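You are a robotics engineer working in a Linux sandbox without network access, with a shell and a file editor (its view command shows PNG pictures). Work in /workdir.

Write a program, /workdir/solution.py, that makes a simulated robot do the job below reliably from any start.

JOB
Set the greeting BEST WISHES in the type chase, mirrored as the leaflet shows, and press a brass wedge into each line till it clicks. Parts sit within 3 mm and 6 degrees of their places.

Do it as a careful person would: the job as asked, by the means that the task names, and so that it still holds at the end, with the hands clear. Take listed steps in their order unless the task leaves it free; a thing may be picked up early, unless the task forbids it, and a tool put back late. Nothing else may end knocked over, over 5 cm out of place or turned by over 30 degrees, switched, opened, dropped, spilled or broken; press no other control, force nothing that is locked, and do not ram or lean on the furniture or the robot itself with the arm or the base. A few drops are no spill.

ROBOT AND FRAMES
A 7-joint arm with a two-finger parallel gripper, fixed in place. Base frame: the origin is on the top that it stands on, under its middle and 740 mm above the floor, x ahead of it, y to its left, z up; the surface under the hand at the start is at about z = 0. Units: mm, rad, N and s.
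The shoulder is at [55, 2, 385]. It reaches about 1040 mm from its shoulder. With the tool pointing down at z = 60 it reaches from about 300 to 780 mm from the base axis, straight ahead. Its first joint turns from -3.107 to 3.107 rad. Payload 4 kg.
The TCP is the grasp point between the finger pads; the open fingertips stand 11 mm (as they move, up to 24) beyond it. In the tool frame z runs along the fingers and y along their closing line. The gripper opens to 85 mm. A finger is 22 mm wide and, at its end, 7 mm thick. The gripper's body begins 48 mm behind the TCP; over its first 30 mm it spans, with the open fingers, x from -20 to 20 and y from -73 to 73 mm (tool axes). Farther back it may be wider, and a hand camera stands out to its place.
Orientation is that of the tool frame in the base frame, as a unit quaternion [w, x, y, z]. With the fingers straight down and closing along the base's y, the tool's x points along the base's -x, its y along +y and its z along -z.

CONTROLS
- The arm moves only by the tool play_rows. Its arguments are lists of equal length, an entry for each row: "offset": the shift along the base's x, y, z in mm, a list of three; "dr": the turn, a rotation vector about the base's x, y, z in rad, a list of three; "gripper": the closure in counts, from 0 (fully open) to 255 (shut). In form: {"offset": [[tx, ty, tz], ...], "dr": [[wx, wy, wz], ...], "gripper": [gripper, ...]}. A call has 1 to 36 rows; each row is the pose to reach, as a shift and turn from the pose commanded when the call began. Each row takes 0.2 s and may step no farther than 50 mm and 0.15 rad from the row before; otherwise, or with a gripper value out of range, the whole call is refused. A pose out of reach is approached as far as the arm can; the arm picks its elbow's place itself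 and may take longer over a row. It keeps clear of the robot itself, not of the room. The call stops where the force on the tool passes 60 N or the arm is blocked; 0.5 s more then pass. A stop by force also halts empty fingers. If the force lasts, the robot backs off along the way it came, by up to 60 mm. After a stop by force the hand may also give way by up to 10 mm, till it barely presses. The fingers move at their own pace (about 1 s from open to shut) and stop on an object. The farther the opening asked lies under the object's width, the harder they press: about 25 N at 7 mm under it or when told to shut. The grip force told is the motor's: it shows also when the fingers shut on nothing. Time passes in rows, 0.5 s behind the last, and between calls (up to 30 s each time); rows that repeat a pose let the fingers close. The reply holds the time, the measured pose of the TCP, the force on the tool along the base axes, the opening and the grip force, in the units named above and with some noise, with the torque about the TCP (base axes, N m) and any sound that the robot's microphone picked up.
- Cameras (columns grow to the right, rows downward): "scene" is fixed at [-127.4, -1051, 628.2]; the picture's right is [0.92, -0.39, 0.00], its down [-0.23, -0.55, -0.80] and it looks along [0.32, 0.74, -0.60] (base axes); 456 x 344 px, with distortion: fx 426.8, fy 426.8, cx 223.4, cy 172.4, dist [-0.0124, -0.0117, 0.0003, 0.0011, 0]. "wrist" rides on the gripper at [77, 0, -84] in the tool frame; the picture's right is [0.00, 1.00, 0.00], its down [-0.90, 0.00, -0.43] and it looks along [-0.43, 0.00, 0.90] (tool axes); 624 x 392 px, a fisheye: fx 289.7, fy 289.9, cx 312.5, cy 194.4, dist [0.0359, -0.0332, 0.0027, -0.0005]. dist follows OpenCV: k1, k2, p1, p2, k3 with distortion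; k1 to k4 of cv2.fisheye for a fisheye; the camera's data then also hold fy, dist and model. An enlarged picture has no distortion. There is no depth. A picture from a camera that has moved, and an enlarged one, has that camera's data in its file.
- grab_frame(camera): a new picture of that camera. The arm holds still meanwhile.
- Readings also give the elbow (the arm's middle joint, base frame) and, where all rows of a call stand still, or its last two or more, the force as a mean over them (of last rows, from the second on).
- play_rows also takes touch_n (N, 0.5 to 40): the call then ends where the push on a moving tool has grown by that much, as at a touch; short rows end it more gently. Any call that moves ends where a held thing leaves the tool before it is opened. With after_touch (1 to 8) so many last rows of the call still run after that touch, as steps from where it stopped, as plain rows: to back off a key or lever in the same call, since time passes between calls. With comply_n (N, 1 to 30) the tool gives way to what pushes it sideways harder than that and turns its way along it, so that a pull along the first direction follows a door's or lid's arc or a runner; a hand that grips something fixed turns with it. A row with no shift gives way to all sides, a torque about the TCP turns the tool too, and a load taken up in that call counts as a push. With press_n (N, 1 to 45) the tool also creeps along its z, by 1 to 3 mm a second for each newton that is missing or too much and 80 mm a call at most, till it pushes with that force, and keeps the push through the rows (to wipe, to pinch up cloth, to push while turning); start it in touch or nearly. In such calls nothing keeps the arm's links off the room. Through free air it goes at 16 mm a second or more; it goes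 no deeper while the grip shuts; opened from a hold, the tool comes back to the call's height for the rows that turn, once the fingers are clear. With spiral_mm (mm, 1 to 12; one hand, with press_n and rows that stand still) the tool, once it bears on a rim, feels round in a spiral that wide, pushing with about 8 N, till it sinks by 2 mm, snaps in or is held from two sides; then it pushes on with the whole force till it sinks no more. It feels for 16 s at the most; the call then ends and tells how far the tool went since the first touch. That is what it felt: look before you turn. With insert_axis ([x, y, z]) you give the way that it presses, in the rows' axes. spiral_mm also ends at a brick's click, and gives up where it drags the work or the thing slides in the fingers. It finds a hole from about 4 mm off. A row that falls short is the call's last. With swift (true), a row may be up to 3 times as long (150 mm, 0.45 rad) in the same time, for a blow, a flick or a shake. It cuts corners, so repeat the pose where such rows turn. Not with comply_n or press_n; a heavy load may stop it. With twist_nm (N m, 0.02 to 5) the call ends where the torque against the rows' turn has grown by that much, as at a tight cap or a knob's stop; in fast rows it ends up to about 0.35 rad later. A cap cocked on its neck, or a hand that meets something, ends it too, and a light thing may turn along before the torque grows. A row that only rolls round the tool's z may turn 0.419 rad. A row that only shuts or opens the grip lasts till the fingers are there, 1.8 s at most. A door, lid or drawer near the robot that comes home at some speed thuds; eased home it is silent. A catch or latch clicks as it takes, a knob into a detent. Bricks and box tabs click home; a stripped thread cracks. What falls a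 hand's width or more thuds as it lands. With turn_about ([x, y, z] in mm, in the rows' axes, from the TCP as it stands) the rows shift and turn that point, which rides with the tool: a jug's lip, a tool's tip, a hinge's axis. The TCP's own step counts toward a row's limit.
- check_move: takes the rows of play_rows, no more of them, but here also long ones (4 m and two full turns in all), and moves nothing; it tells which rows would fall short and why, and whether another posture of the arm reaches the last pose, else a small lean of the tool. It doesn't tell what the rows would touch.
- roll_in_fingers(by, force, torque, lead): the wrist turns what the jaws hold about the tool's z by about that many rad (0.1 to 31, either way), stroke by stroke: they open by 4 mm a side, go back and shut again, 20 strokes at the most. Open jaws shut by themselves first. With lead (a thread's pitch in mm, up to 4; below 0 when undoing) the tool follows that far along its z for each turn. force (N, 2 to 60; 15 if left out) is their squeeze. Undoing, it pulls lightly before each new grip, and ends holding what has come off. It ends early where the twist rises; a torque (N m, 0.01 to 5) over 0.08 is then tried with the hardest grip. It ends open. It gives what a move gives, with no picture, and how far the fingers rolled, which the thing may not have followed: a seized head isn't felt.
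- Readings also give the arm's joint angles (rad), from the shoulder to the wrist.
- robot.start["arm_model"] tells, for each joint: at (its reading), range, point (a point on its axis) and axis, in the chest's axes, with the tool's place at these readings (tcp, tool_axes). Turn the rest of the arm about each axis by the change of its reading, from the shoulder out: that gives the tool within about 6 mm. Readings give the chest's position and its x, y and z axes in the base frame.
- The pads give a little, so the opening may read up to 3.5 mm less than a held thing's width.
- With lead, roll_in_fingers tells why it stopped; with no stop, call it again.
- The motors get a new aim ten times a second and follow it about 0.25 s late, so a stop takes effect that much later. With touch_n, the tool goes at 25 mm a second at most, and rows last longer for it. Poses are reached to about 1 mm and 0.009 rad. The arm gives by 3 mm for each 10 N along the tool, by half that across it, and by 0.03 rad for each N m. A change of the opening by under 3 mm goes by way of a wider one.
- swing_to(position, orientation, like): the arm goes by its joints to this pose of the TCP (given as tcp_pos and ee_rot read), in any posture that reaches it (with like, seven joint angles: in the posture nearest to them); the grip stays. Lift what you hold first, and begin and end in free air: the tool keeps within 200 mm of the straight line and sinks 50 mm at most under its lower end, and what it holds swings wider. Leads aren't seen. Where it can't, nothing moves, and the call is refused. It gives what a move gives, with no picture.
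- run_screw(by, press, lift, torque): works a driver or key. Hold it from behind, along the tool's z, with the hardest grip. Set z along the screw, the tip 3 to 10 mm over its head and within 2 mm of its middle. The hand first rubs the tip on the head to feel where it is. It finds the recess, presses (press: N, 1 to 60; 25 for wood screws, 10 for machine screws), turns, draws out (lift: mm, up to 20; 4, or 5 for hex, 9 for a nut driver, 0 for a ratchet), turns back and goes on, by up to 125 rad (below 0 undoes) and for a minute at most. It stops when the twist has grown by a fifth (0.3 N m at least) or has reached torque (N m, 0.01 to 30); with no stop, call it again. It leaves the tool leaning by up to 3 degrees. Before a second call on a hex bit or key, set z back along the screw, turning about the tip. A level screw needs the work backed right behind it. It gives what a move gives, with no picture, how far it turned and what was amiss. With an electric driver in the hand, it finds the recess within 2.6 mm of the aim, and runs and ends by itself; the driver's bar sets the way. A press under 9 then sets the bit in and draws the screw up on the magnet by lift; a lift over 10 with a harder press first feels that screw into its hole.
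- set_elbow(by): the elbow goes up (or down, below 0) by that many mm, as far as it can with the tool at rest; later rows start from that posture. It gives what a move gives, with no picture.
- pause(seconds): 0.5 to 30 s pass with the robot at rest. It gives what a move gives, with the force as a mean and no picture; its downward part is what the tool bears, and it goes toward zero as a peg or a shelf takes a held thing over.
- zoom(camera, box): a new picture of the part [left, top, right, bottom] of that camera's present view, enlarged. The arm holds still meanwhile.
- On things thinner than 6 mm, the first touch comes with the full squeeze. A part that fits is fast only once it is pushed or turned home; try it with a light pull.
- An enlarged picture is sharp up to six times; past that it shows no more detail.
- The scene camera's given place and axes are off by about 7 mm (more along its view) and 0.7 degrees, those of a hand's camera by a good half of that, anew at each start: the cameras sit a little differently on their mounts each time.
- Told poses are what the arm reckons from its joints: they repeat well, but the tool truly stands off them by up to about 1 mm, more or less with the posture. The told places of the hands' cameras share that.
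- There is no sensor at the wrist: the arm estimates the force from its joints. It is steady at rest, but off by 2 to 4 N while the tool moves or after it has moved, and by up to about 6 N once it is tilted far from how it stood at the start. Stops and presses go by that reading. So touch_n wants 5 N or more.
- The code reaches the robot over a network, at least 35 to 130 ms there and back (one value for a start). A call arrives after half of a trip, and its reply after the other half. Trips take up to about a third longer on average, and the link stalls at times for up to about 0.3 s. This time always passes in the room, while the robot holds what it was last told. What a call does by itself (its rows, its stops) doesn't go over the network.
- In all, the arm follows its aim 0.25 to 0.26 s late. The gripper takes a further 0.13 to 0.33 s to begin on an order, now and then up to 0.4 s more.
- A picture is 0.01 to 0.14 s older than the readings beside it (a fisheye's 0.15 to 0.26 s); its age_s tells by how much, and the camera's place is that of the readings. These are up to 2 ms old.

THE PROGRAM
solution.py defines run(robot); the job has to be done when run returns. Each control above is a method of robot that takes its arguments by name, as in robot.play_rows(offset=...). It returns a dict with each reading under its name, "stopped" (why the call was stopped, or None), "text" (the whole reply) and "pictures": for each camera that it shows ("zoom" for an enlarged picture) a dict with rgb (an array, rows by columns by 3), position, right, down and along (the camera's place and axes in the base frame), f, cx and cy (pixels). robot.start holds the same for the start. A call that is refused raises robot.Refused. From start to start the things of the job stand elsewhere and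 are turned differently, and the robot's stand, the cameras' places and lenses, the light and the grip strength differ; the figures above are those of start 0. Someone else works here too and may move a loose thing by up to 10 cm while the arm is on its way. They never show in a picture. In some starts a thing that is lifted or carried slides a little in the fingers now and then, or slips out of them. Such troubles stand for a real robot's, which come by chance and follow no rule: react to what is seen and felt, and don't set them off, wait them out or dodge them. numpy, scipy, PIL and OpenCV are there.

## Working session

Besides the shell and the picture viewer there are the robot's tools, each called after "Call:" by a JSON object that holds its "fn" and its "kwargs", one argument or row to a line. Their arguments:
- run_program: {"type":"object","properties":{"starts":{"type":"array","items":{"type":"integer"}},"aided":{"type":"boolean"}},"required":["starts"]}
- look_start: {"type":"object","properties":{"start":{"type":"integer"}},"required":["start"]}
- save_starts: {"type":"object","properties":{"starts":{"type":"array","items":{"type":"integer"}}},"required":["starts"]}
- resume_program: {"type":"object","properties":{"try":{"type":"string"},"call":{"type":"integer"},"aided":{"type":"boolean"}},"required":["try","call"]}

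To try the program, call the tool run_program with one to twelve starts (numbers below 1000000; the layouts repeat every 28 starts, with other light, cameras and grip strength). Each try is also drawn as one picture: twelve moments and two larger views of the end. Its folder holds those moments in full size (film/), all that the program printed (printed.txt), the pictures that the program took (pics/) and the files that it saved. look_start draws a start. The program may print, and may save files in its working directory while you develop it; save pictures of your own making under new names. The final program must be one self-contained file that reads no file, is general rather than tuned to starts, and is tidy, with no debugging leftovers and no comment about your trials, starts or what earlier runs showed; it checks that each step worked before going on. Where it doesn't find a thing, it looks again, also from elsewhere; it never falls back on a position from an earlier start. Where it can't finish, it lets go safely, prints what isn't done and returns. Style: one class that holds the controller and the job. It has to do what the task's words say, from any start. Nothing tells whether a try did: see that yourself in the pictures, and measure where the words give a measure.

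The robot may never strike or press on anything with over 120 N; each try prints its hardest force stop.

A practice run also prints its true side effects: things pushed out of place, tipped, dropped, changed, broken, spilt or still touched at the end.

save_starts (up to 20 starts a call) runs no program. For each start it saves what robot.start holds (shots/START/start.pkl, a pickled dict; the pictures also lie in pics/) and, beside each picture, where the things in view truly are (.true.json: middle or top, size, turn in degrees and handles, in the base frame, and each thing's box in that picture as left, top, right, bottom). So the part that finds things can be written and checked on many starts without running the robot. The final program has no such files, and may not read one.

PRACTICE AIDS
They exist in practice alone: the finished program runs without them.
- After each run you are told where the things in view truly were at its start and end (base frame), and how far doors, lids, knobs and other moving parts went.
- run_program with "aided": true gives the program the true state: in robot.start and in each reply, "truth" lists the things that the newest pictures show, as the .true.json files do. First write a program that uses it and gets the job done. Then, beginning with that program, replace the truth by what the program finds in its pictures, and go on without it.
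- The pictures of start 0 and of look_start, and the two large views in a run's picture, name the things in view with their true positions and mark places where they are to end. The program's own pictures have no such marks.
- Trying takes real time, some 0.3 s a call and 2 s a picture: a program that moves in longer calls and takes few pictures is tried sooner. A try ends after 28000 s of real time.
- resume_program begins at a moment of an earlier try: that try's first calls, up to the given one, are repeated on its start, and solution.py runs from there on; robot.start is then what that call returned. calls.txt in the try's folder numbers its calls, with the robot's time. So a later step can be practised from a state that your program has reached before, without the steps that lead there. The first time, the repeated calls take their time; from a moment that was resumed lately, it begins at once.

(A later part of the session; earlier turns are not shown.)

View /workdir/tmp/a.png

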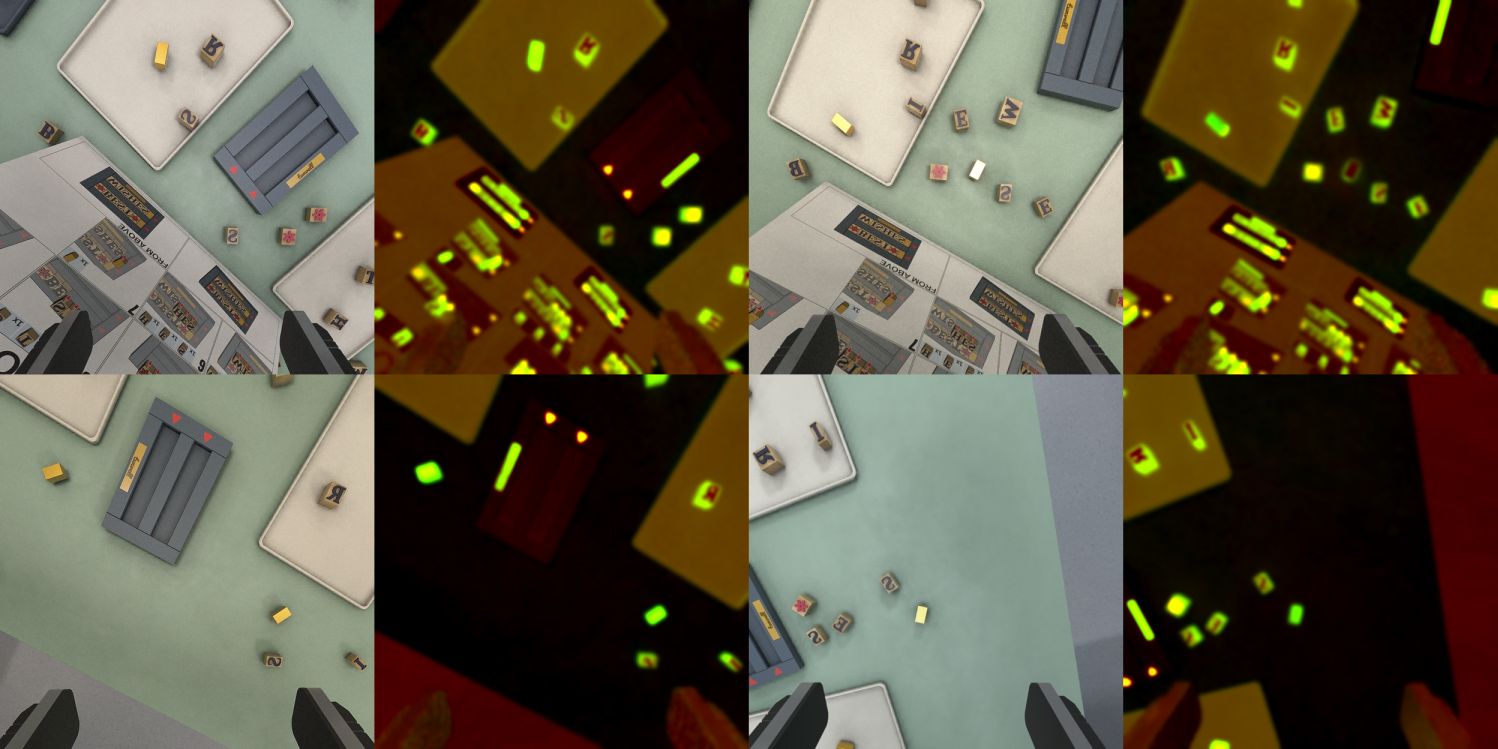

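```bash
cd /workdir && ls && wc -l src/*.py && cat src/a_head.py
```

```text
build.py
pics
runs
shots
solution.py
src
start0
tmp
   75 src/a_head.py
   38 src/b_glyphs.py
  215 src/c_helpers.py
  315 src/d_arm.py
  479 src/e_sight.py
  484 src/f_job.py
    2 src/y_run.py
  117 src/z_dev.py
 1725 total
"""Sets BEST WISHES in the type chase and locks each line with a brass wedge.

Lengths are in mm and angles in rad; poses are 4 x 4 matrices in the base frame.
A part's frame lies in the middle of its foot, with x along the line and z up through its face.
The chase's frame is turned like a set part's: its lines begin at +x, the red arrows lie at -x.
The leaflet's frame lies in the middle of its foot edge, with y pointing back to the wall.
"""
import contextlib
import itertools
from types import SimpleNamespace as Record

import cv2
import numpy as np
from scipy.spatial.transform import Rotation

# The job, in the leaflet's order: where each line lies in the chase, and what goes into it.
LINES = ((22.4, ("flower", "B", "E", "S", "T", "flower", "wedge")),
         (-22.4, ("W", "I", "S", "H", "E", "S", "wedge")))

# The parts. A and R are spare letters.
WIDTHS = {"flower": 20, "B": 19, "E": 17.5, "S": 16, "T": 20.5, "W": 29, "I": 12, "H": 22.5,
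          "R": 21.5, "A": 22, "wedge": 14}
SYMMETRIC = ("flower", "I", "wedge")
DEPTH, BODY, RELIEF = 24.0, 21.0, 2.0
TAPER_HEIGHT, TAPER_INSET = 5.5, 3.0
SHADED_RIM = 0.25  # of a held part: it is lost in the shade between the fingers

# The chase and the trays.
CHASE_HALF = (84.2, 54.8)
CHASE_TOP, CHASE_FLOOR = 18.8, 10.0
LINE_END, LINE_HALF, CHAMFER = 64.2, 12.4, 0.9
ARROW = ((-78.8, -6.5), (-67.8, 0.0), (-78.8, 6.5))
PLATE = ((-30.0, -51.4), (30.0, -51.4), (30.0, -40.4), (-30.0, -40.4))
TRAY_FLOOR, TRAY_RIM = 4.0, 12.5

# The leaflet's sheet, its lean, its darkest pictures and its grey ones, and the wall behind it.
SHEET, LEAN, LEAFLET_DEPTH, WALL = (420, 306), np.radians(30), 193.0, 205.0
DARK_PICTURES = (((-197, 206), (-118, 191), (-107, 239), (-186, 252)),
                 ((-158, 31), (-58, 13), (-46, 73), (-144, 89)),
                 ((50, 13), (157, 13), (157, 82), (50, 82)))
GREY_PICTURES = ((-198, 281, 193, 302), (-100, 189, -20, 236), (12, 189, 105, 235),
                 (135, 189, 206, 232), (-203, 102, -120, 163), (-85, 102, 0, 163),
                 (35, 99, 103, 164))

# The robot's stand as boxes (low corner, high corner): foot, plate, column and post.
STAND = (((-106, -106, 0), (106, 106, 66)), ((-92, -122, 62), (122, 230, 102)),
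         ((10, -50, 100), (110, 50, 440)), ((-90, 150, 100), (-20, 220, 1200)))

# The hand behind the fingers as balls (x, y, z, radius) in the tool frame.
HAND_BALLS = ((0, 0, -72, 24), (0, 24, -80, 23), (0, -24, -80, 23), (0, 54, -78, 19),
              (0, -54, -78, 19), (0, 0, -120, 40), (0, 0, -155, 41), (0, 0, -195, 42),
              (0, 0, -235, 44), (0, 0, -275, 48), (0, 0, -310, 50), (-41, 0, -96, 20),
              (-41, 0, -112, 20), (81, 0, -99, 21), (54, 0, -114, 13), (61, 0, -153, 21),
              (61, 32, -153, 21), (61, -32, -153, 21))
FINGER_HALF, FULL_OPENING = 11.0, 85.0
GRIP_HEIGHT = 11.0    # of the fingertips over the foot of a part that is to be set
CARRY_HEIGHT = 80.0   # of the TCP: a held part then clears the set type
HOVER = 50.0          # how far back from a hold the hand has its close look
RELEASE = 30.0        # the opening at which the fingers let go between the lines
SIGHT = np.array([-0.216, 0.0, 0.976])  # the camera's free line of sight past the fingers

# The map of the table: its low corner, its cell and its number of cells.
MAP_CORNER, MAP_CELL, MAP_SHAPE = np.array([-500.0, -1100.0]), 4.0, (420, 550)

# Weights for the logarithms of red, green and blue that are larger inside an outline than
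# outside it; ANY takes any contrast. Colours are balanced so that the table has TABLE_TONES.
WARM, INK, RED, GREEN = (1, 0, -1), (0, -1, 0.3), (1, -1, 0), (-0.5, 1, -0.5)
DARK, SLATE, ANY = (-0.4, -0.5, -0.1), (-0.4, -0.6, 1), (0, 0, 0)
TABLE_TONES = (0.0, 0.2, 0.0)

# The scores at which a fitted part is taken as likely and as sure.
LIKELY, SURE = 0.55, 0.68

# Turns that lay a standing part on each of its sides, the foot first.
SIDES = np.pi / 2 * np.array([(0, 0, 0), (1, 0, 0), (-1, 0, 0), (0, 1, 0), (0, -1, 0), (2, 0, 0)])
```

```bash
cd /workdir && cut -c1-160 src/b_glyphs.py && cat src/c_helpers.py src/d_arm.py
```

```text
# Outlines of the raised faces as seen from above: x,y in tenths of a mm, "|" before a hole.
OUTLINES = {
    "flower": "0,96 -12,90 -19,79 -23,63 -21,37 -44,51 -59,56 -73,55 -84,48 -85,36 -77,22 -64,10 "
              "-46,0 -62,-9 -74,-18 -83,-30 -86,-43 -80,-52 -73,-55 -62,-56 -48,-53 -23,-39 "
              "-23,-63 -19,-78 -10,-92 1,-96 13,-89 21,-73 23,-55 21,-35 38,-48 62,-56 78,-54 "
              "85,-47 85,-35 76,-21 67,-13 46,0 66,11 78,22 85,34 86,44 79,53 68,56 61,56 47,52 "
              "23,39 23,63 19,80 11,91 | -1,13 7,11 13,1 10,-7 1,-12 -7,-10 -13,-2 -10,8",
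    "B": "-55,83 -62,76 -66,68 -68,45 -66,34 -52,7 -71,-8 -80,-29 -79,-54 -71,-72 -64,-80 -52,-88 "
         "-23,-96 56,-96 79,-93 80,-80 62,-75 60,-73 60,58 61,74 65,77 80,82 80,94 -17,96 -38,92 "
         "| -23,-10 -9,-7 10,-9 13,-11 16,-23 15,-67 11,-73 -14,-75 -24,-71 -29,-64 -35,-48 "
         "-34,-27 -30,-16 | -16,68 1,70 10,70 13,67 16,48 13,20 -6,18 -11,20 -18,26 -22,36 -22,56 "
         "-19,65",
    "E": "-61,96 -63,88 -64,50 -61,46 -50,47 -45,68 -41,70 -16,72 -7,75 9,70 11,35 8,21 4,16 "
         "-22,16 -25,18 -30,35 -41,34 -44,-24 -41,-29 -29,-27 -23,-14 -7,-12 7,-14 10,-18 11,-59 "
         "5,-73 -20,-74 -50,-72 -52,-68 -59,-39 -70,-39 -73,-50 -71,-94 -65,-96 -23,-96 63,-95 "
         "72,-93 73,-80 54,-73 53,-46 54,69 57,76 72,84 72,96",
    "S": "-51,90 -53,84 -53,46 -51,43 -38,43 -24,69 -5,76 10,74 20,70 27,60 28,51 19,38 -38,14 "
         "-49,7 -60,-8 -66,-26 -65,-53 -59,-68 -51,-79 -36,-89 -10,-95 21,-96 62,-86 66,-76 "
         "65,-38 62,-32 49,-35 43,-60 38,-66 26,-72 12,-77 -6,-76 -20,-70 -26,-62 -28,-49 -24,-36 "
         "-11,-25 40,-4 56,12 63,28 64,55 57,73 42,87 19,95 -18,96",
    "T": "-86,95 -88,90 -88,43 -86,37 -76,36 -72,39 -66,72 -38,73 -29,72 -25,60 -26,-72 -28,-75 "
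         "-48,-81 -52,-87 -51,-96 50,-97 52,-88 50,-83 42,-78 26,-74 25,-71 25,73 45,74 61,72 "
         "65,67 66,58 72,39 75,36 86,36 88,44 87,93 81,95 -58,97",
    "W": "131,94 125,96 51,94 49,90 51,81 66,74 46,15 41,4 37,2 21,22 -3,78 -8,81 -22,80 -28,71 "
         "-47,21 -58,2 -76,30 -83,57 -84,70 -81,76 -71,80 -70,93 -110,96 -129,95 -131,91 -130,82 "
         "-117,77 -112,67 -64,-94 -50,-96 -43,-94 -13,-26 -8,-16 2,-6 10,-22 38,-93 47,-96 57,-95 "
         "68,-70 115,70 118,75 130,81",
    "I": "42,95 -39,95 -45,93 -44,80 -27,71 -24,64 -24,-73 -27,-76 -44,-81 -45,-92 -42,-95 42,-95 "
         "45,-92 44,-80 24,-74 23,-51 23,53 27,68 44,83",
    "H": "-97,96 -97,83 -81,78 -78,72 -77,-20 -78,-72 -81,-76 -98,-81 -97,-95 -61,-96 -12,-94 "
         "-11,-80 -31,-72 -31,-15 -26,-10 6,-7 28,-9 31,-12 32,-22 30,-74 12,-80 11,-91 13,-94 "
         "75,-96 97,-94 97,-81 77,-73 76,9 77,78 96,83 98,86 96,96 13,96 12,83 28,78 31,75 31,19 "
         "25,15 -8,14 -29,16 -33,22 -31,76 -29,78 -13,82 -11,86 -13,96",
    "R": "-49,81 -59,70 -64,58 -65,30 -58,8 -42,-14 -43,-24 -74,-75 -93,-82 -92,-95 -60,-96 "
         "-36,-94 3,-30 13,-20 16,-28 18,-29 19,-37 23,-46 23,-68 21,-74 6,-81 6,-90 8,-94 90,-94 "
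         "90,-81 75,-76 73,-72 72,75 91,81 93,85 92,94 84,96 -3,96 -33,90 | 5,75 12,74 18,69 "
         "24,50 24,21 19,5 6,4 -7,9 -16,17 -20,28 -21,48 -18,60 -11,70",
}

UP = np.array([0.0, 0.0, 1.0])


def frame(place=(0, 0, 0), turn=(0, 0, 0)):
    """The pose with this place and this rotation vector."""
    pose = np.eye(4)
    pose[:3, :3] = cv2.Rodrigues(np.array(turn, float))[0]
    pose[:3, 3] = place
    return pose


def moved(pose, shift, turn=(0, 0, 0)):
    """The pose shifted along the base axes and turned about its own origin."""
    result = frame(pose[:3, 3] + shift, turn)
    result[:3, :3] = result[:3, :3] @ pose[:3, :3]
    return result


def difference(goal, pose):
    """The shift and the rotation vector that take the pose to the goal."""
    turn = Rotation.from_matrix(goal[:3, :3] @ pose[:3, :3].T).as_rotvec()
    return np.r_[goal[:3, 3] - pose[:3, 3], turn]


def upright(pose):
    """The pose put level on the table."""
    return frame(pose[:3, 3] * (1, 1, 0), heading(pose[:3, 0]) * UP)


def to_base(pose, points):
    return np.asarray(points, float) @ pose[:3, :3].T + pose[:3, 3]


def to_local(pose, points):
    return (np.asarray(points, float) - pose[:3, 3]) @ pose[:3, :3]


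def tool_poses(states):
    """Poses for rows of x, y, z, yaw, tilt, roll; a tilt points the fingers to the camera's side."""
    states = np.atleast_2d(states)
    poses = np.tile(np.eye(4), (len(states), 1, 1))
    angles = states[:, 3:] * (1, -1, 1) + (0, 0, np.pi)
    poses[:, :3, :3] = Rotation.from_euler("ZYX", angles).as_matrix()
    poses[:, :3, 3] = states[:, :3]
    return poses


def tool_state(pose):
    yaw, pitch, roll = Rotation.from_matrix(pose[:3, :3]).as_euler("ZYX")
    return np.r_[pose[:3, 3], yaw, -pitch, wrap(roll - np.pi)]


def wrap(angle):
    return (angle + np.pi) % (2 * np.pi) - np.pi


def heading(vectors):
    return np.arctan2(vectors[..., 1], vectors[..., 0])


def level(angles):
    """Level unit vectors with these headings."""
    return np.stack([np.cos(angles), np.sin(angles), np.zeros_like(angles)], -1)


def length(vectors):
    return np.sqrt((np.asarray(vectors) ** 2).sum(-1))


def unit(vectors):
    return vectors / np.maximum(length(vectors), 1e-9)[..., None]


def grid(*axes):
    """All combinations of the values, one in each row."""
    return np.array(list(itertools.product(*axes)), float)


def box_distance(points, low, high):
    """Signed distance of the points from a box along the axes."""
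    over = np.maximum(np.subtract(low, points), np.subtract(points, high))
    return length(np.maximum(over, 0)) + np.minimum(over.max(-1), 0)


def fingertip(opening):
    """How far the fingertips stand beyond the TCP."""
    return np.sqrt(57.0 ** 2 - (opening / 2 - 5.6) ** 2) - 32.6


def section(kind):
    """A part's body cut along the line, as an anticlockwise polygon of x and z."""
    half = WIDTHS[kind] / 2
    if kind != "wedge":
        return rectangle(half, BODY / 2, BODY / 2)
    foot = half - TAPER_INSET
    return ((-foot, 0), (foot, 0), (half, TAPER_HEIGHT), (half, BODY), (-half, BODY),
            (-half, TAPER_HEIGHT))


def corners(kind, relief=True):
    points = [(x, y, z) for x, z in section(kind) for y in (-DEPTH / 2, DEPTH / 2)]
    if relief and kind != "wedge":
        half = WIDTHS[kind] / 2 - 2
        points += [(x, y, BODY + RELIEF) for x, y in rectangle(half, DEPTH / 2 - 2.5)]
    return np.array(points, float)


def resting(kind, turn, place):
    """The pose of a part that is turned like this pose and rests with its middle over the place."""
    points = to_base(turn, corners(kind))
    over = np.r_[to_base(turn, (0, 0, BODY / 2))[:2], points[:, 2].min()]
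    return moved(turn, place - over)


def middle(part):
    return to_base(part.pose, (0, 0, BODY / 2))


def sample(image, pixels):
    """The image's values at these (column, row) places."""
    pixels = np.asarray(pixels, np.float32)
    table = pixels.reshape(-1, pixels.shape[-2], 2)
    values = cv2.remap(image, table, None, cv2.INTER_LINEAR, borderMode=cv2.BORDER_REPLICATE)
    return values.reshape(pixels.shape[:-1] + image.shape[2:])


def disc(radius):
    size = 2 * int(round(radius)) + 1
    return cv2.getStructuringElement(cv2.MORPH_ELLIPSE, (size, size))


def grow(mask, radius):
    """The mask widened by so many cells, or narrowed if that is below 0."""
    change = cv2.dilate if radius > 0 else cv2.erode
    return change(mask.astype(np.uint8), disc(abs(radius))).astype(bool)


def hull_mask(shape, pixels):
    mask = np.zeros(shape[:2], np.uint8)
    hull = cv2.convexHull(np.round(np.clip(pixels, -2e4, 2e4)).astype(np.int32))
    return cv2.fillConvexPoly(mask, hull, 1).astype(bool)


def edge(start, end, colour, spacing):
    """Rows of place, direction and colour weights along an edge that has its inside to the left."""
    start, end = np.array(start, float), np.array(end, float)
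    count = max(2, int(length(end - start) / spacing))
    inset = min(0.3, 1.0 / length(end - start))
    places = start + np.linspace(inset, 1 - inset, count)[:, None] * (end - start)
    return np.hstack([places, np.tile(np.r_[unit(end - start), colour], (count, 1))])


def loop(polygon, height, colour, spacing):
    """The edges of a level polygon that runs anticlockwise."""
    points = [(x, y, height) for x, y in polygon]
    return np.vstack([edge(a, b, colour, spacing) for a, b in zip(points, points[1:] + points[:1])])


def rectangle(half_x, half_y, y=0.0):
    return (-half_x, y - half_y), (half_x, y - half_y), (half_x, y + half_y), (-half_x, y + half_y)


def prism_edges(polygon, half_depth, eye, colour, spacing):
    """The outline and the inner edges that an eye sees of a polygon of x and z drawn out along y."""
    front = [(x, -half_depth, z) for x, z in polygon]
    back = [(x, half_depth, z) for x, z in polygon]
    faces = [front, back[::-1]]
    faces += [[front[i], front[i - 1], back[i - 1], back[i]] for i in range(len(front))]
    sides = []
    for face in faces:
        a, b, c = np.array(face[:3], float)
        if unit(np.cross(b - a, c - b)) @ unit(eye - a) > 0.02:
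            sides += zip(face, face[1:] + face[:1])
    outline = [edge(a, b, colour, spacing) for a, b in sides if (b, a) not in sides]
    inner = [edge(a, b, ANY, spacing) for a, b in sides if (b, a) in sides and a < b]
    return np.vstack(outline), np.vstack(inner + [np.empty((0, 9))])


def relief_edges(ring, hole):
    """Edges, evenly spaced, round one ring of a raised face."""
    if (cv2.contourArea(ring.astype(np.float32), oriented=True) < 0) != hole:
        ring = ring[::-1]
    ring = np.insert(np.vstack([ring, ring[:1]]), 2, BODY + RELIEF, 1)
    legs = np.diff(ring, axis=0)
    starts = np.r_[0, np.cumsum(length(legs))]
    steps = np.arange(0.5, starts[-1], 1.0)
    index = np.searchsorted(starts, steps) - 1
    directions = unit(legs[index])
    places = ring[index] + directions * (steps - starts[index])[:, None]
    return np.hstack([places, directions, np.tile(INK, (len(steps), 1))])


def solve(misses, guess, doubt, noise):
    """The change, near 0 within its doubt, that makes the misses small; far misses count little."""
    values = misses(guess)
    if not len(values):
        return guess
    slopes = np.stack([misses(guess + probe) - values for probe in np.diag(doubt) / 100], 1) * 100
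    step = np.zeros(len(doubt))
    for _ in range(8):
        weighted = slopes.T * min(1, 20 * len(doubt) / len(values) / 2)
        weighted = weighted / (noise ** 2 + (values + slopes @ step) ** 2)
        step = -np.linalg.solve(weighted @ slopes + np.eye(len(doubt)),
                                weighted @ values + guess / doubt)
    return guess + step * doubt


def changed(pose, change, axes):
    """The pose shifted and turned by the six numbers of a change, given in a frame of axes."""
    return axes @ frame(change[:3], change[3:]) @ np.linalg.inv(axes) @ pose


def ramp(values, low, high):
    return np.clip((values - low) / (high - low), 0, 1)

class Typesetter:
    """The arm's controller, what it knows of the table, and the job."""

    def __init__(self, robot):
        self.robot = robot
        self.reading = robot.start
        self.grip = 0
        self.sounds = []

        model = robot.start["arm_model"]
        chest = np.array(robot.start["chest position"])
        self.joint_zero = np.array(model["at"])
        self.joint_range = np.array(model["range"])
        self.joint_axes = unit(np.array(model["axis"]))
        self.joint_points = np.array(model["point"]) + chest
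        self.tool_zero = frame(model["tcp"] + chest)
        self.tool_zero[:3, :3] = Rotation.from_matrix(np.array(model["tool_axes"]).T).as_matrix()
        self.shoulder = np.r_[self.joint_points[0, :2], self.joint_points[1, 2]]
        chain = np.vstack([self.joint_points[1::2], self.tool_zero[:3, 3]])
        self.upper_arm, self.forearm, self.hand = length(np.diff(chain, axis=0))

        self.lens = robot.start["pictures"]["wrist"]
        self.mount = np.linalg.inv(self.tool()) @ self.camera_frame(self.lens)
        self.mount_error = np.zeros(6)
        self.balance = np.zeros(3, np.float32)
        self.polygons = {kind: [np.array([pair.split(",") for pair in ring.split()], float) / 10
                                for ring in text.split("|")] for kind, text in OUTLINES.items()}
        self.reliefs = {kind: np.vstack([relief_edges(ring, hole=index > 0)
                                         for index, ring in enumerate(rings)])
                        for kind, rings in self.polygons.items()}
        self.stencils = self.make_stencils()

        self.leaflet = None
        self.leaflet_margin = 35.0
        self.chase = None
        self.parts = []
        self.held = None
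        self.dropped = set()
        self.fall = None
        self.failed_holds = []
        self.checked = set()
        self.setbacks = 0
        self.random = np.random.default_rng(0)
        cells = grid(range(MAP_SHAPE[0]), range(MAP_SHAPE[1]))
        self.cells = np.c_[MAP_CORNER + MAP_CELL * cells, np.zeros(len(cells))]
        self.plain = np.zeros(MAP_SHAPE, np.float32)
        self.raised = np.ones(MAP_SHAPE, bool)
        self.ground = np.full(MAP_SHAPE, TRAY_RIM)
        self.slots = []
        for y, kinds in LINES:
            ends = LINE_END - np.cumsum([WIDTHS[kind] for kind in kinds])
            self.slots += [Record(number=len(self.slots) + index, kind=kind, x=end + WIDTHS[kind] / 2, y=y, first=index == 0,
                                  seat=None, clicked=False)
                           for index, (kind, end) in enumerate(zip(kinds, ends))]

    # ---- The arm's geometry

    def tool(self):
        w, x, y, z = self.reading["ee_rot"]
        return frame(self.reading["tcp_pos"], Rotation.from_quat([x, y, z, w]).as_rotvec())

    def opening(self):
        return self.reading["grip_width"]

    def forward(self, joints):
        """The tool's pose, the elbow's place and the Jacobian at these joint angles."""
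        link, axes, points = np.eye(4), [], []
        for axis, point, angle in zip(self.joint_axes, self.joint_points, joints - self.joint_zero):
            axes.append(link[:3, :3] @ axis)
            points.append(to_base(link, point))
            link = link @ frame(point, axis * angle) @ frame(-point)
        pose = link @ self.tool_zero
        jacobian = np.hstack([np.cross(axes, pose[:3, 3] - points), axes]).T
        return pose, points[3], jacobian

    def follow(self, poses):
        """The elbow's way as the arm follows the poses with least joint motion, if it can."""
        joints, elbows = np.array(self.reading["joint angles"]), []
        low = np.minimum(self.joint_range[:, 0] + 0.02, joints - 0.01)
        high = np.maximum(self.joint_range[:, 1] - 0.02, joints + 0.01)
        for goal in poses:
            for share in (0.34, 0.5, 1.0, 1.0):
                pose, elbow, jacobian = self.forward(joints)
                error = difference(goal, pose)
                joints = joints + share * np.linalg.pinv(jacobian) @ error
            if length(error[:3]) > 3 or np.any(joints < low) or np.any(joints > high):
                return None
            elbows.append(elbow)
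        return np.array(elbows)

    def posture(self, poses, most_twist=2.95):
        """For each pose the elbow's highest place, and how awkward it is (inf: out of reach)."""
        wrists = poses[:, :3, 3] - self.hand * poses[:, :3, 2]
        reach = length(wrists - self.shoulder)
        out = unit(wrists - self.shoulder)
        along = (self.upper_arm ** 2 - self.forearm ** 2 + reach ** 2) / (2 * reach)
        rise = np.sqrt(np.maximum(self.upper_arm ** 2 - along ** 2, 0))
        elbows = self.shoulder + out * along[:, None] + unit(UP - out * out[:, 2:]) * rise[:, None]
        bend = np.arccos(np.clip((unit(wrists - elbows) * poses[:, :3, 2]).sum(1), -1, 1))
        twist = abs(wrap(heading(poses[:, :3, 1]) + np.pi / 2 - heading(out)))
        strain = (np.maximum(reach - 700, 0) / 25 + np.maximum(300 - reach, 0) / 40
                  + 2 * np.maximum(0.35 - bend, 0) + 0.1 * twist + 3 * np.maximum(twist - 2.7, 0))
        within = (reach > 255) & (reach < self.upper_arm + self.forearm - 8) & (bend < 1.95)
        return elbows, np.where(within & (twist < most_twist), strain, np.inf)

    # ---- Room around the hand

    @staticmethod
    def hand_balls(opening):
        """Balls (x, y, z, radius) in the tool frame that fill the hand; points for the fingers."""
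        tip, inner = fingertip(opening), opening / 2
        pad = grid(np.linspace(-FINGER_HALF, FINGER_HALF, 7), (inner, inner + 7),
                   tip - np.array([0, 5, 10, 17, 26, 36]), (0,))
        back = grid(np.linspace(-8, 8, 5), (inner + 13.5,), tip - np.array([6, 12, 20, 32]), (0,))
        links = [(0, inner + 17, tip - 50, 15), (0, inner / 2 + 34, tip / 2 - 60, 17)]
        finger = np.vstack([pad, back, links])
        return np.vstack([finger, finger * (1, -1, 1, 1), HAND_BALLS])

    def leaflet_distance(self, points):
        local = to_local(self.leaflet, points)
        face = local[..., 2] * np.sin(LEAN) - local[..., 1] * np.cos(LEAN)
        section = np.maximum(face, local[..., 2] - SHEET[1] * np.cos(LEAN))
        beside = abs(local[..., 0]) - SHEET[0] / 2
        outside = np.hypot(np.maximum(section, 0), np.maximum(beside, 0))
        return outside + np.minimum(np.maximum(section, beside), 0)

    def room_distance(self, points):
        """Distance from the leaflet and the wall, less the doubt about where they are."""
        wall = WALL - to_local(self.leaflet, points)[..., 1]
        return np.minimum(self.leaflet_distance(points), wall) - self.leaflet_margin

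    @staticmethod
    def stand_distance(points):
        return np.min([box_distance(points, low, high) for low, high in STAND], axis=0) - 3

    @staticmethod
    def cell(points):
        index = np.round((np.asarray(points)[..., :2] - MAP_CORNER) / MAP_CELL).astype(int)
        return tuple(np.clip(index[..., axis], 0, MAP_SHAPE[axis] - 1) for axis in (0, 1))

    def set_parts(self):
        return [Record(kind=slot.kind, pose=self.chase @ slot.seat)
                for slot in self.slots if slot.seat is not None]

    def low_boxes(self, ignore=None):
        """Pose, low corner and high corner of the chase and of every part."""
        boxes = []
        if self.chase is not None:
            half = np.r_[CHASE_HALF, 0]
            boxes.append((self.chase, -half, half + CHASE_TOP * UP))
        for part in self.parts + self.set_parts():
            if part is not ignore:
                points = corners(part.kind) if part.kind else part.extent
                boxes.append((part.pose, points.min(0), points.max(0)))
        return boxes

    def clearance(self, poses, opening, ignore=None, load=None, elbows=None):
        """For each pose the least gap between the arm, with a load's corners, and other things."""
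        balls = self.hand_balls(opening)
        if load is not None:
            balls = np.vstack([balls, np.c_[load, np.zeros(len(load))]])
        points = np.einsum("nij,mj->nmi", poses[:, :3, :3], balls[:, :3]) + poses[:, None, :3, 3]
        radii = np.broadcast_to(balls[:, 3], points.shape[:2])
        gaps = np.minimum(self.room_distance(points), points[..., 2] - self.ground[self.cell(points)])
        inward = length(points[..., :2]) < 380
        gaps[inward] = np.minimum(gaps[inward], self.stand_distance(points[inward]))
        low = points[..., 2] - radii < 55
        if low.any():
            near, least = points[low], gaps[low]
            for pose, bottom, top in self.low_boxes(ignore):
                if box_distance(pose[:3, 3], near.min(0), near.max(0)) < length(top - bottom) + 25:
                    least = np.minimum(least, box_distance(to_local(pose, near), bottom, top))
            gaps[low] = least
        elbows = self.posture(poses)[0] if elbows is None else elbows
        wrists = poses[:, :3, 3] - self.hand * poses[:, :3, 2]
        arm = wrists[:, None] + np.linspace(0, 1, 8)[:, None] * (elbows - wrists)[:, None]
        return np.minimum((gaps - radii).min(1), self.room_distance(arm).min(1) - 52)

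    def load(self):
        """The held part's corners in the tool frame."""
        return None if self.held is None else to_base(self.held.grip, corners(self.held.kind))

    # ---- Moving

    def note(self, reply):
        self.reading = reply
        if reply.get("heard"):
            self.sounds.append(str(reply["heard"]))

    def play(self, poses, touch=None):
        """Goes through the poses, one a row. Tells whether nothing stopped the arm on the way."""
        poses, origin = list(poses), self.tool()
        options = {"touch_n": touch} if touch else {}
        while poses:
            rows = np.array([difference(pose, origin) for pose in poses[:36]])
            rows = rows[np.maximum.accumulate(length(rows[:, 3:])) < 2.6]
            self.note(self.robot.play_rows(offset=rows[:, :3].tolist(), dr=rows[:, 3:].tolist(),
                                           gripper=[self.grip] * len(rows), **options))
            if self.reading["stopped"] or "out of reach" in self.reading["text"]:
                return False
            origin, poses = poses[len(rows) - 1], poses[len(rows):]
        return True

    def straight(self, goal, step, start=None):
        """Poses on the straight way to the goal, from the tool unless another start is given."""
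        start = self.tool() if start is None else start
        way = difference(goal, start)
        count = int(max(length(way[:3]) / step, length(way[3:]) / 0.1)) + 1
        return [moved(start, *np.split(way * (row + 1) / count, 2)) for row in range(count)]

    def glide(self, goal, step=25.0, touch=None, rest=0):
        return self.play(self.straight(goal, step) + [goal] * rest, touch)

    def settle(self, goal):
        """Takes out what is left of the way to a goal that has nearly been reached."""
        for _ in range(3):
            error = difference(goal, self.tool())
            if length(error[:3]) < 0.35 and length(error[3:]) < 0.01:
                break
            self.play([goal])

    def set_opening(self, opening):
        counts = int(np.clip(round(3 * (FULL_OPENING - opening)), 0, 255))
        if counts != self.grip:
            self.grip = counts
            self.play([self.tool()])

    def routes(self, start, goal):
        """Lists of tool states from the start to the goal, the shortest first."""
        bearings = heading(np.array([start[:3], goal[:3]]) - self.shoulder)
        twist = self.reading["joint angles"][6]
        turn = wrap(goal[3] - start[3])
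        found = []
        for winding in (turn, turn - np.copysign(2 * np.pi, turn)):
            end = np.r_[goal[:3], start[3] + winding, goal[4:]]
            overwound = abs(twist + winding - wrap(bearings[1] - bearings[0])) > 3.3
            for height in (CARRY_HEIGHT, 140, 220, 340):
                first, last = start.copy(), end.copy()
                first[2], last[2] = max(start[2], height), max(end[2], height)
                stops = [[]]
                for radius, share, part, tilt in grid((340, 430, 540), (0, 0.5, 1), (0, 0.5, 1), (0, 1)):
                    stop = first + part * (last - first)
                    bearing = bearings[0] + share * wrap(bearings[1] - bearings[0])
                    stop[:2] = (self.shoulder + radius * level(bearing))[:2]
                    stop[4] *= tilt
                    stops.append([stop])
                for stop in stops:
                    states = np.array([start, first, *stop, last, end])
                    legs = np.diff(states, axis=0)
                    rows = np.maximum(length(legs[:, :3]) / 45, length(legs[:, 3:]) / 0.14).sum()
                    found.append((rows + 2 * len(stop) + 60 * overwound, states))
        return [states for _, states in sorted(found, key=lambda entry: entry[0])]

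    def plan(self, goal):
        """Poses, one a row, of a clear way to the goal that the joints can follow."""
        start, load, opening = self.tool(), self.load(), self.opening()
        ends = self.clearance(np.array([start, goal]), opening, load=load)
        margin = min(4.0, ends.min() - 1)
        step, tried = (45.0 if load is None else 32.0), 0
        for states in self.routes(tool_state(start), tool_state(goal)):
            rows = []
            for begin, end in zip(states, states[1:]):
                size = max(length((end - begin)[:3]) / step, length((end - begin)[3:]) / 0.14)
                if size > 0.02:
                    rows += list(np.linspace(begin, end, int(size) + 2)[1:]) + [end]
            poses = tool_poses(rows + [states[-1]])
            if np.isinf(self.posture(poses[2:], np.inf)[1]).any():
                continue
            between = tool_poses((np.array([states[0]] + rows) + (rows + [states[-1]])) / 2)
            if self.clearance(np.vstack([poses, between]), opening, load=load).min() < margin:
                continue
            elbows = self.follow(poses)
            if elbows is not None and self.clearance(poses, opening, None, load, elbows).min() >= margin:
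                return poses
            tried += 1
            if tried > 25:
                break
        return None

    def raise_elbow(self):
        """The elbow drifts sideways as the tool turns; this brings it back up."""
        highest = self.posture(self.tool()[None])[0][0]
        if length(highest - self.reading["elbow"]) > 110 and highest[2] > self.reading["elbow"][2] + 8:
            self.note(self.robot.set_elbow(by=300))

    def unwind(self):
        """Goes to the open space over the table and takes the plainest posture there."""
        bearing = heading(to_base(self.leaflet, (0, -330, 0)) - self.shoulder)
        state = np.r_[(self.shoulder + 420 * level(bearing))[:2], 380, bearing, 0, 0]
        poses = self.plan(tool_poses(np.r_[state[:3], tool_state(self.tool())[3], 0, 0])[0])
        if poses is None or not self.play(poses):
            return
        x, y, z, w = Rotation.from_matrix(tool_poses(state)[0, :3, :3]).as_quat().tolist()
        try:
            self.note(self.robot.swing_to(position=state[:3].tolist(), orientation=[w, x, y, z],
                                          like=[float(bearing), 0.3, 0, 1.6, 0, 1.2, 0]))
        except self.robot.Refused:
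            pass

    def travel(self, *goals):
        """Goes to the first of the goals to which there is a clear way, and tells which it was."""
        self.raise_elbow()
        for again in (False, True):
            if again and goals:
                self.unwind()
            for index, goal in enumerate(goals):
                poses = self.plan(goal)
                if poses is not None:
                    arrived = self.play(poses)
                    self.check_hold()
                    if not arrived:
                        raise RuntimeError("the arm stopped on its way")
                    return index
        raise RuntimeError("there is no clear way")
```

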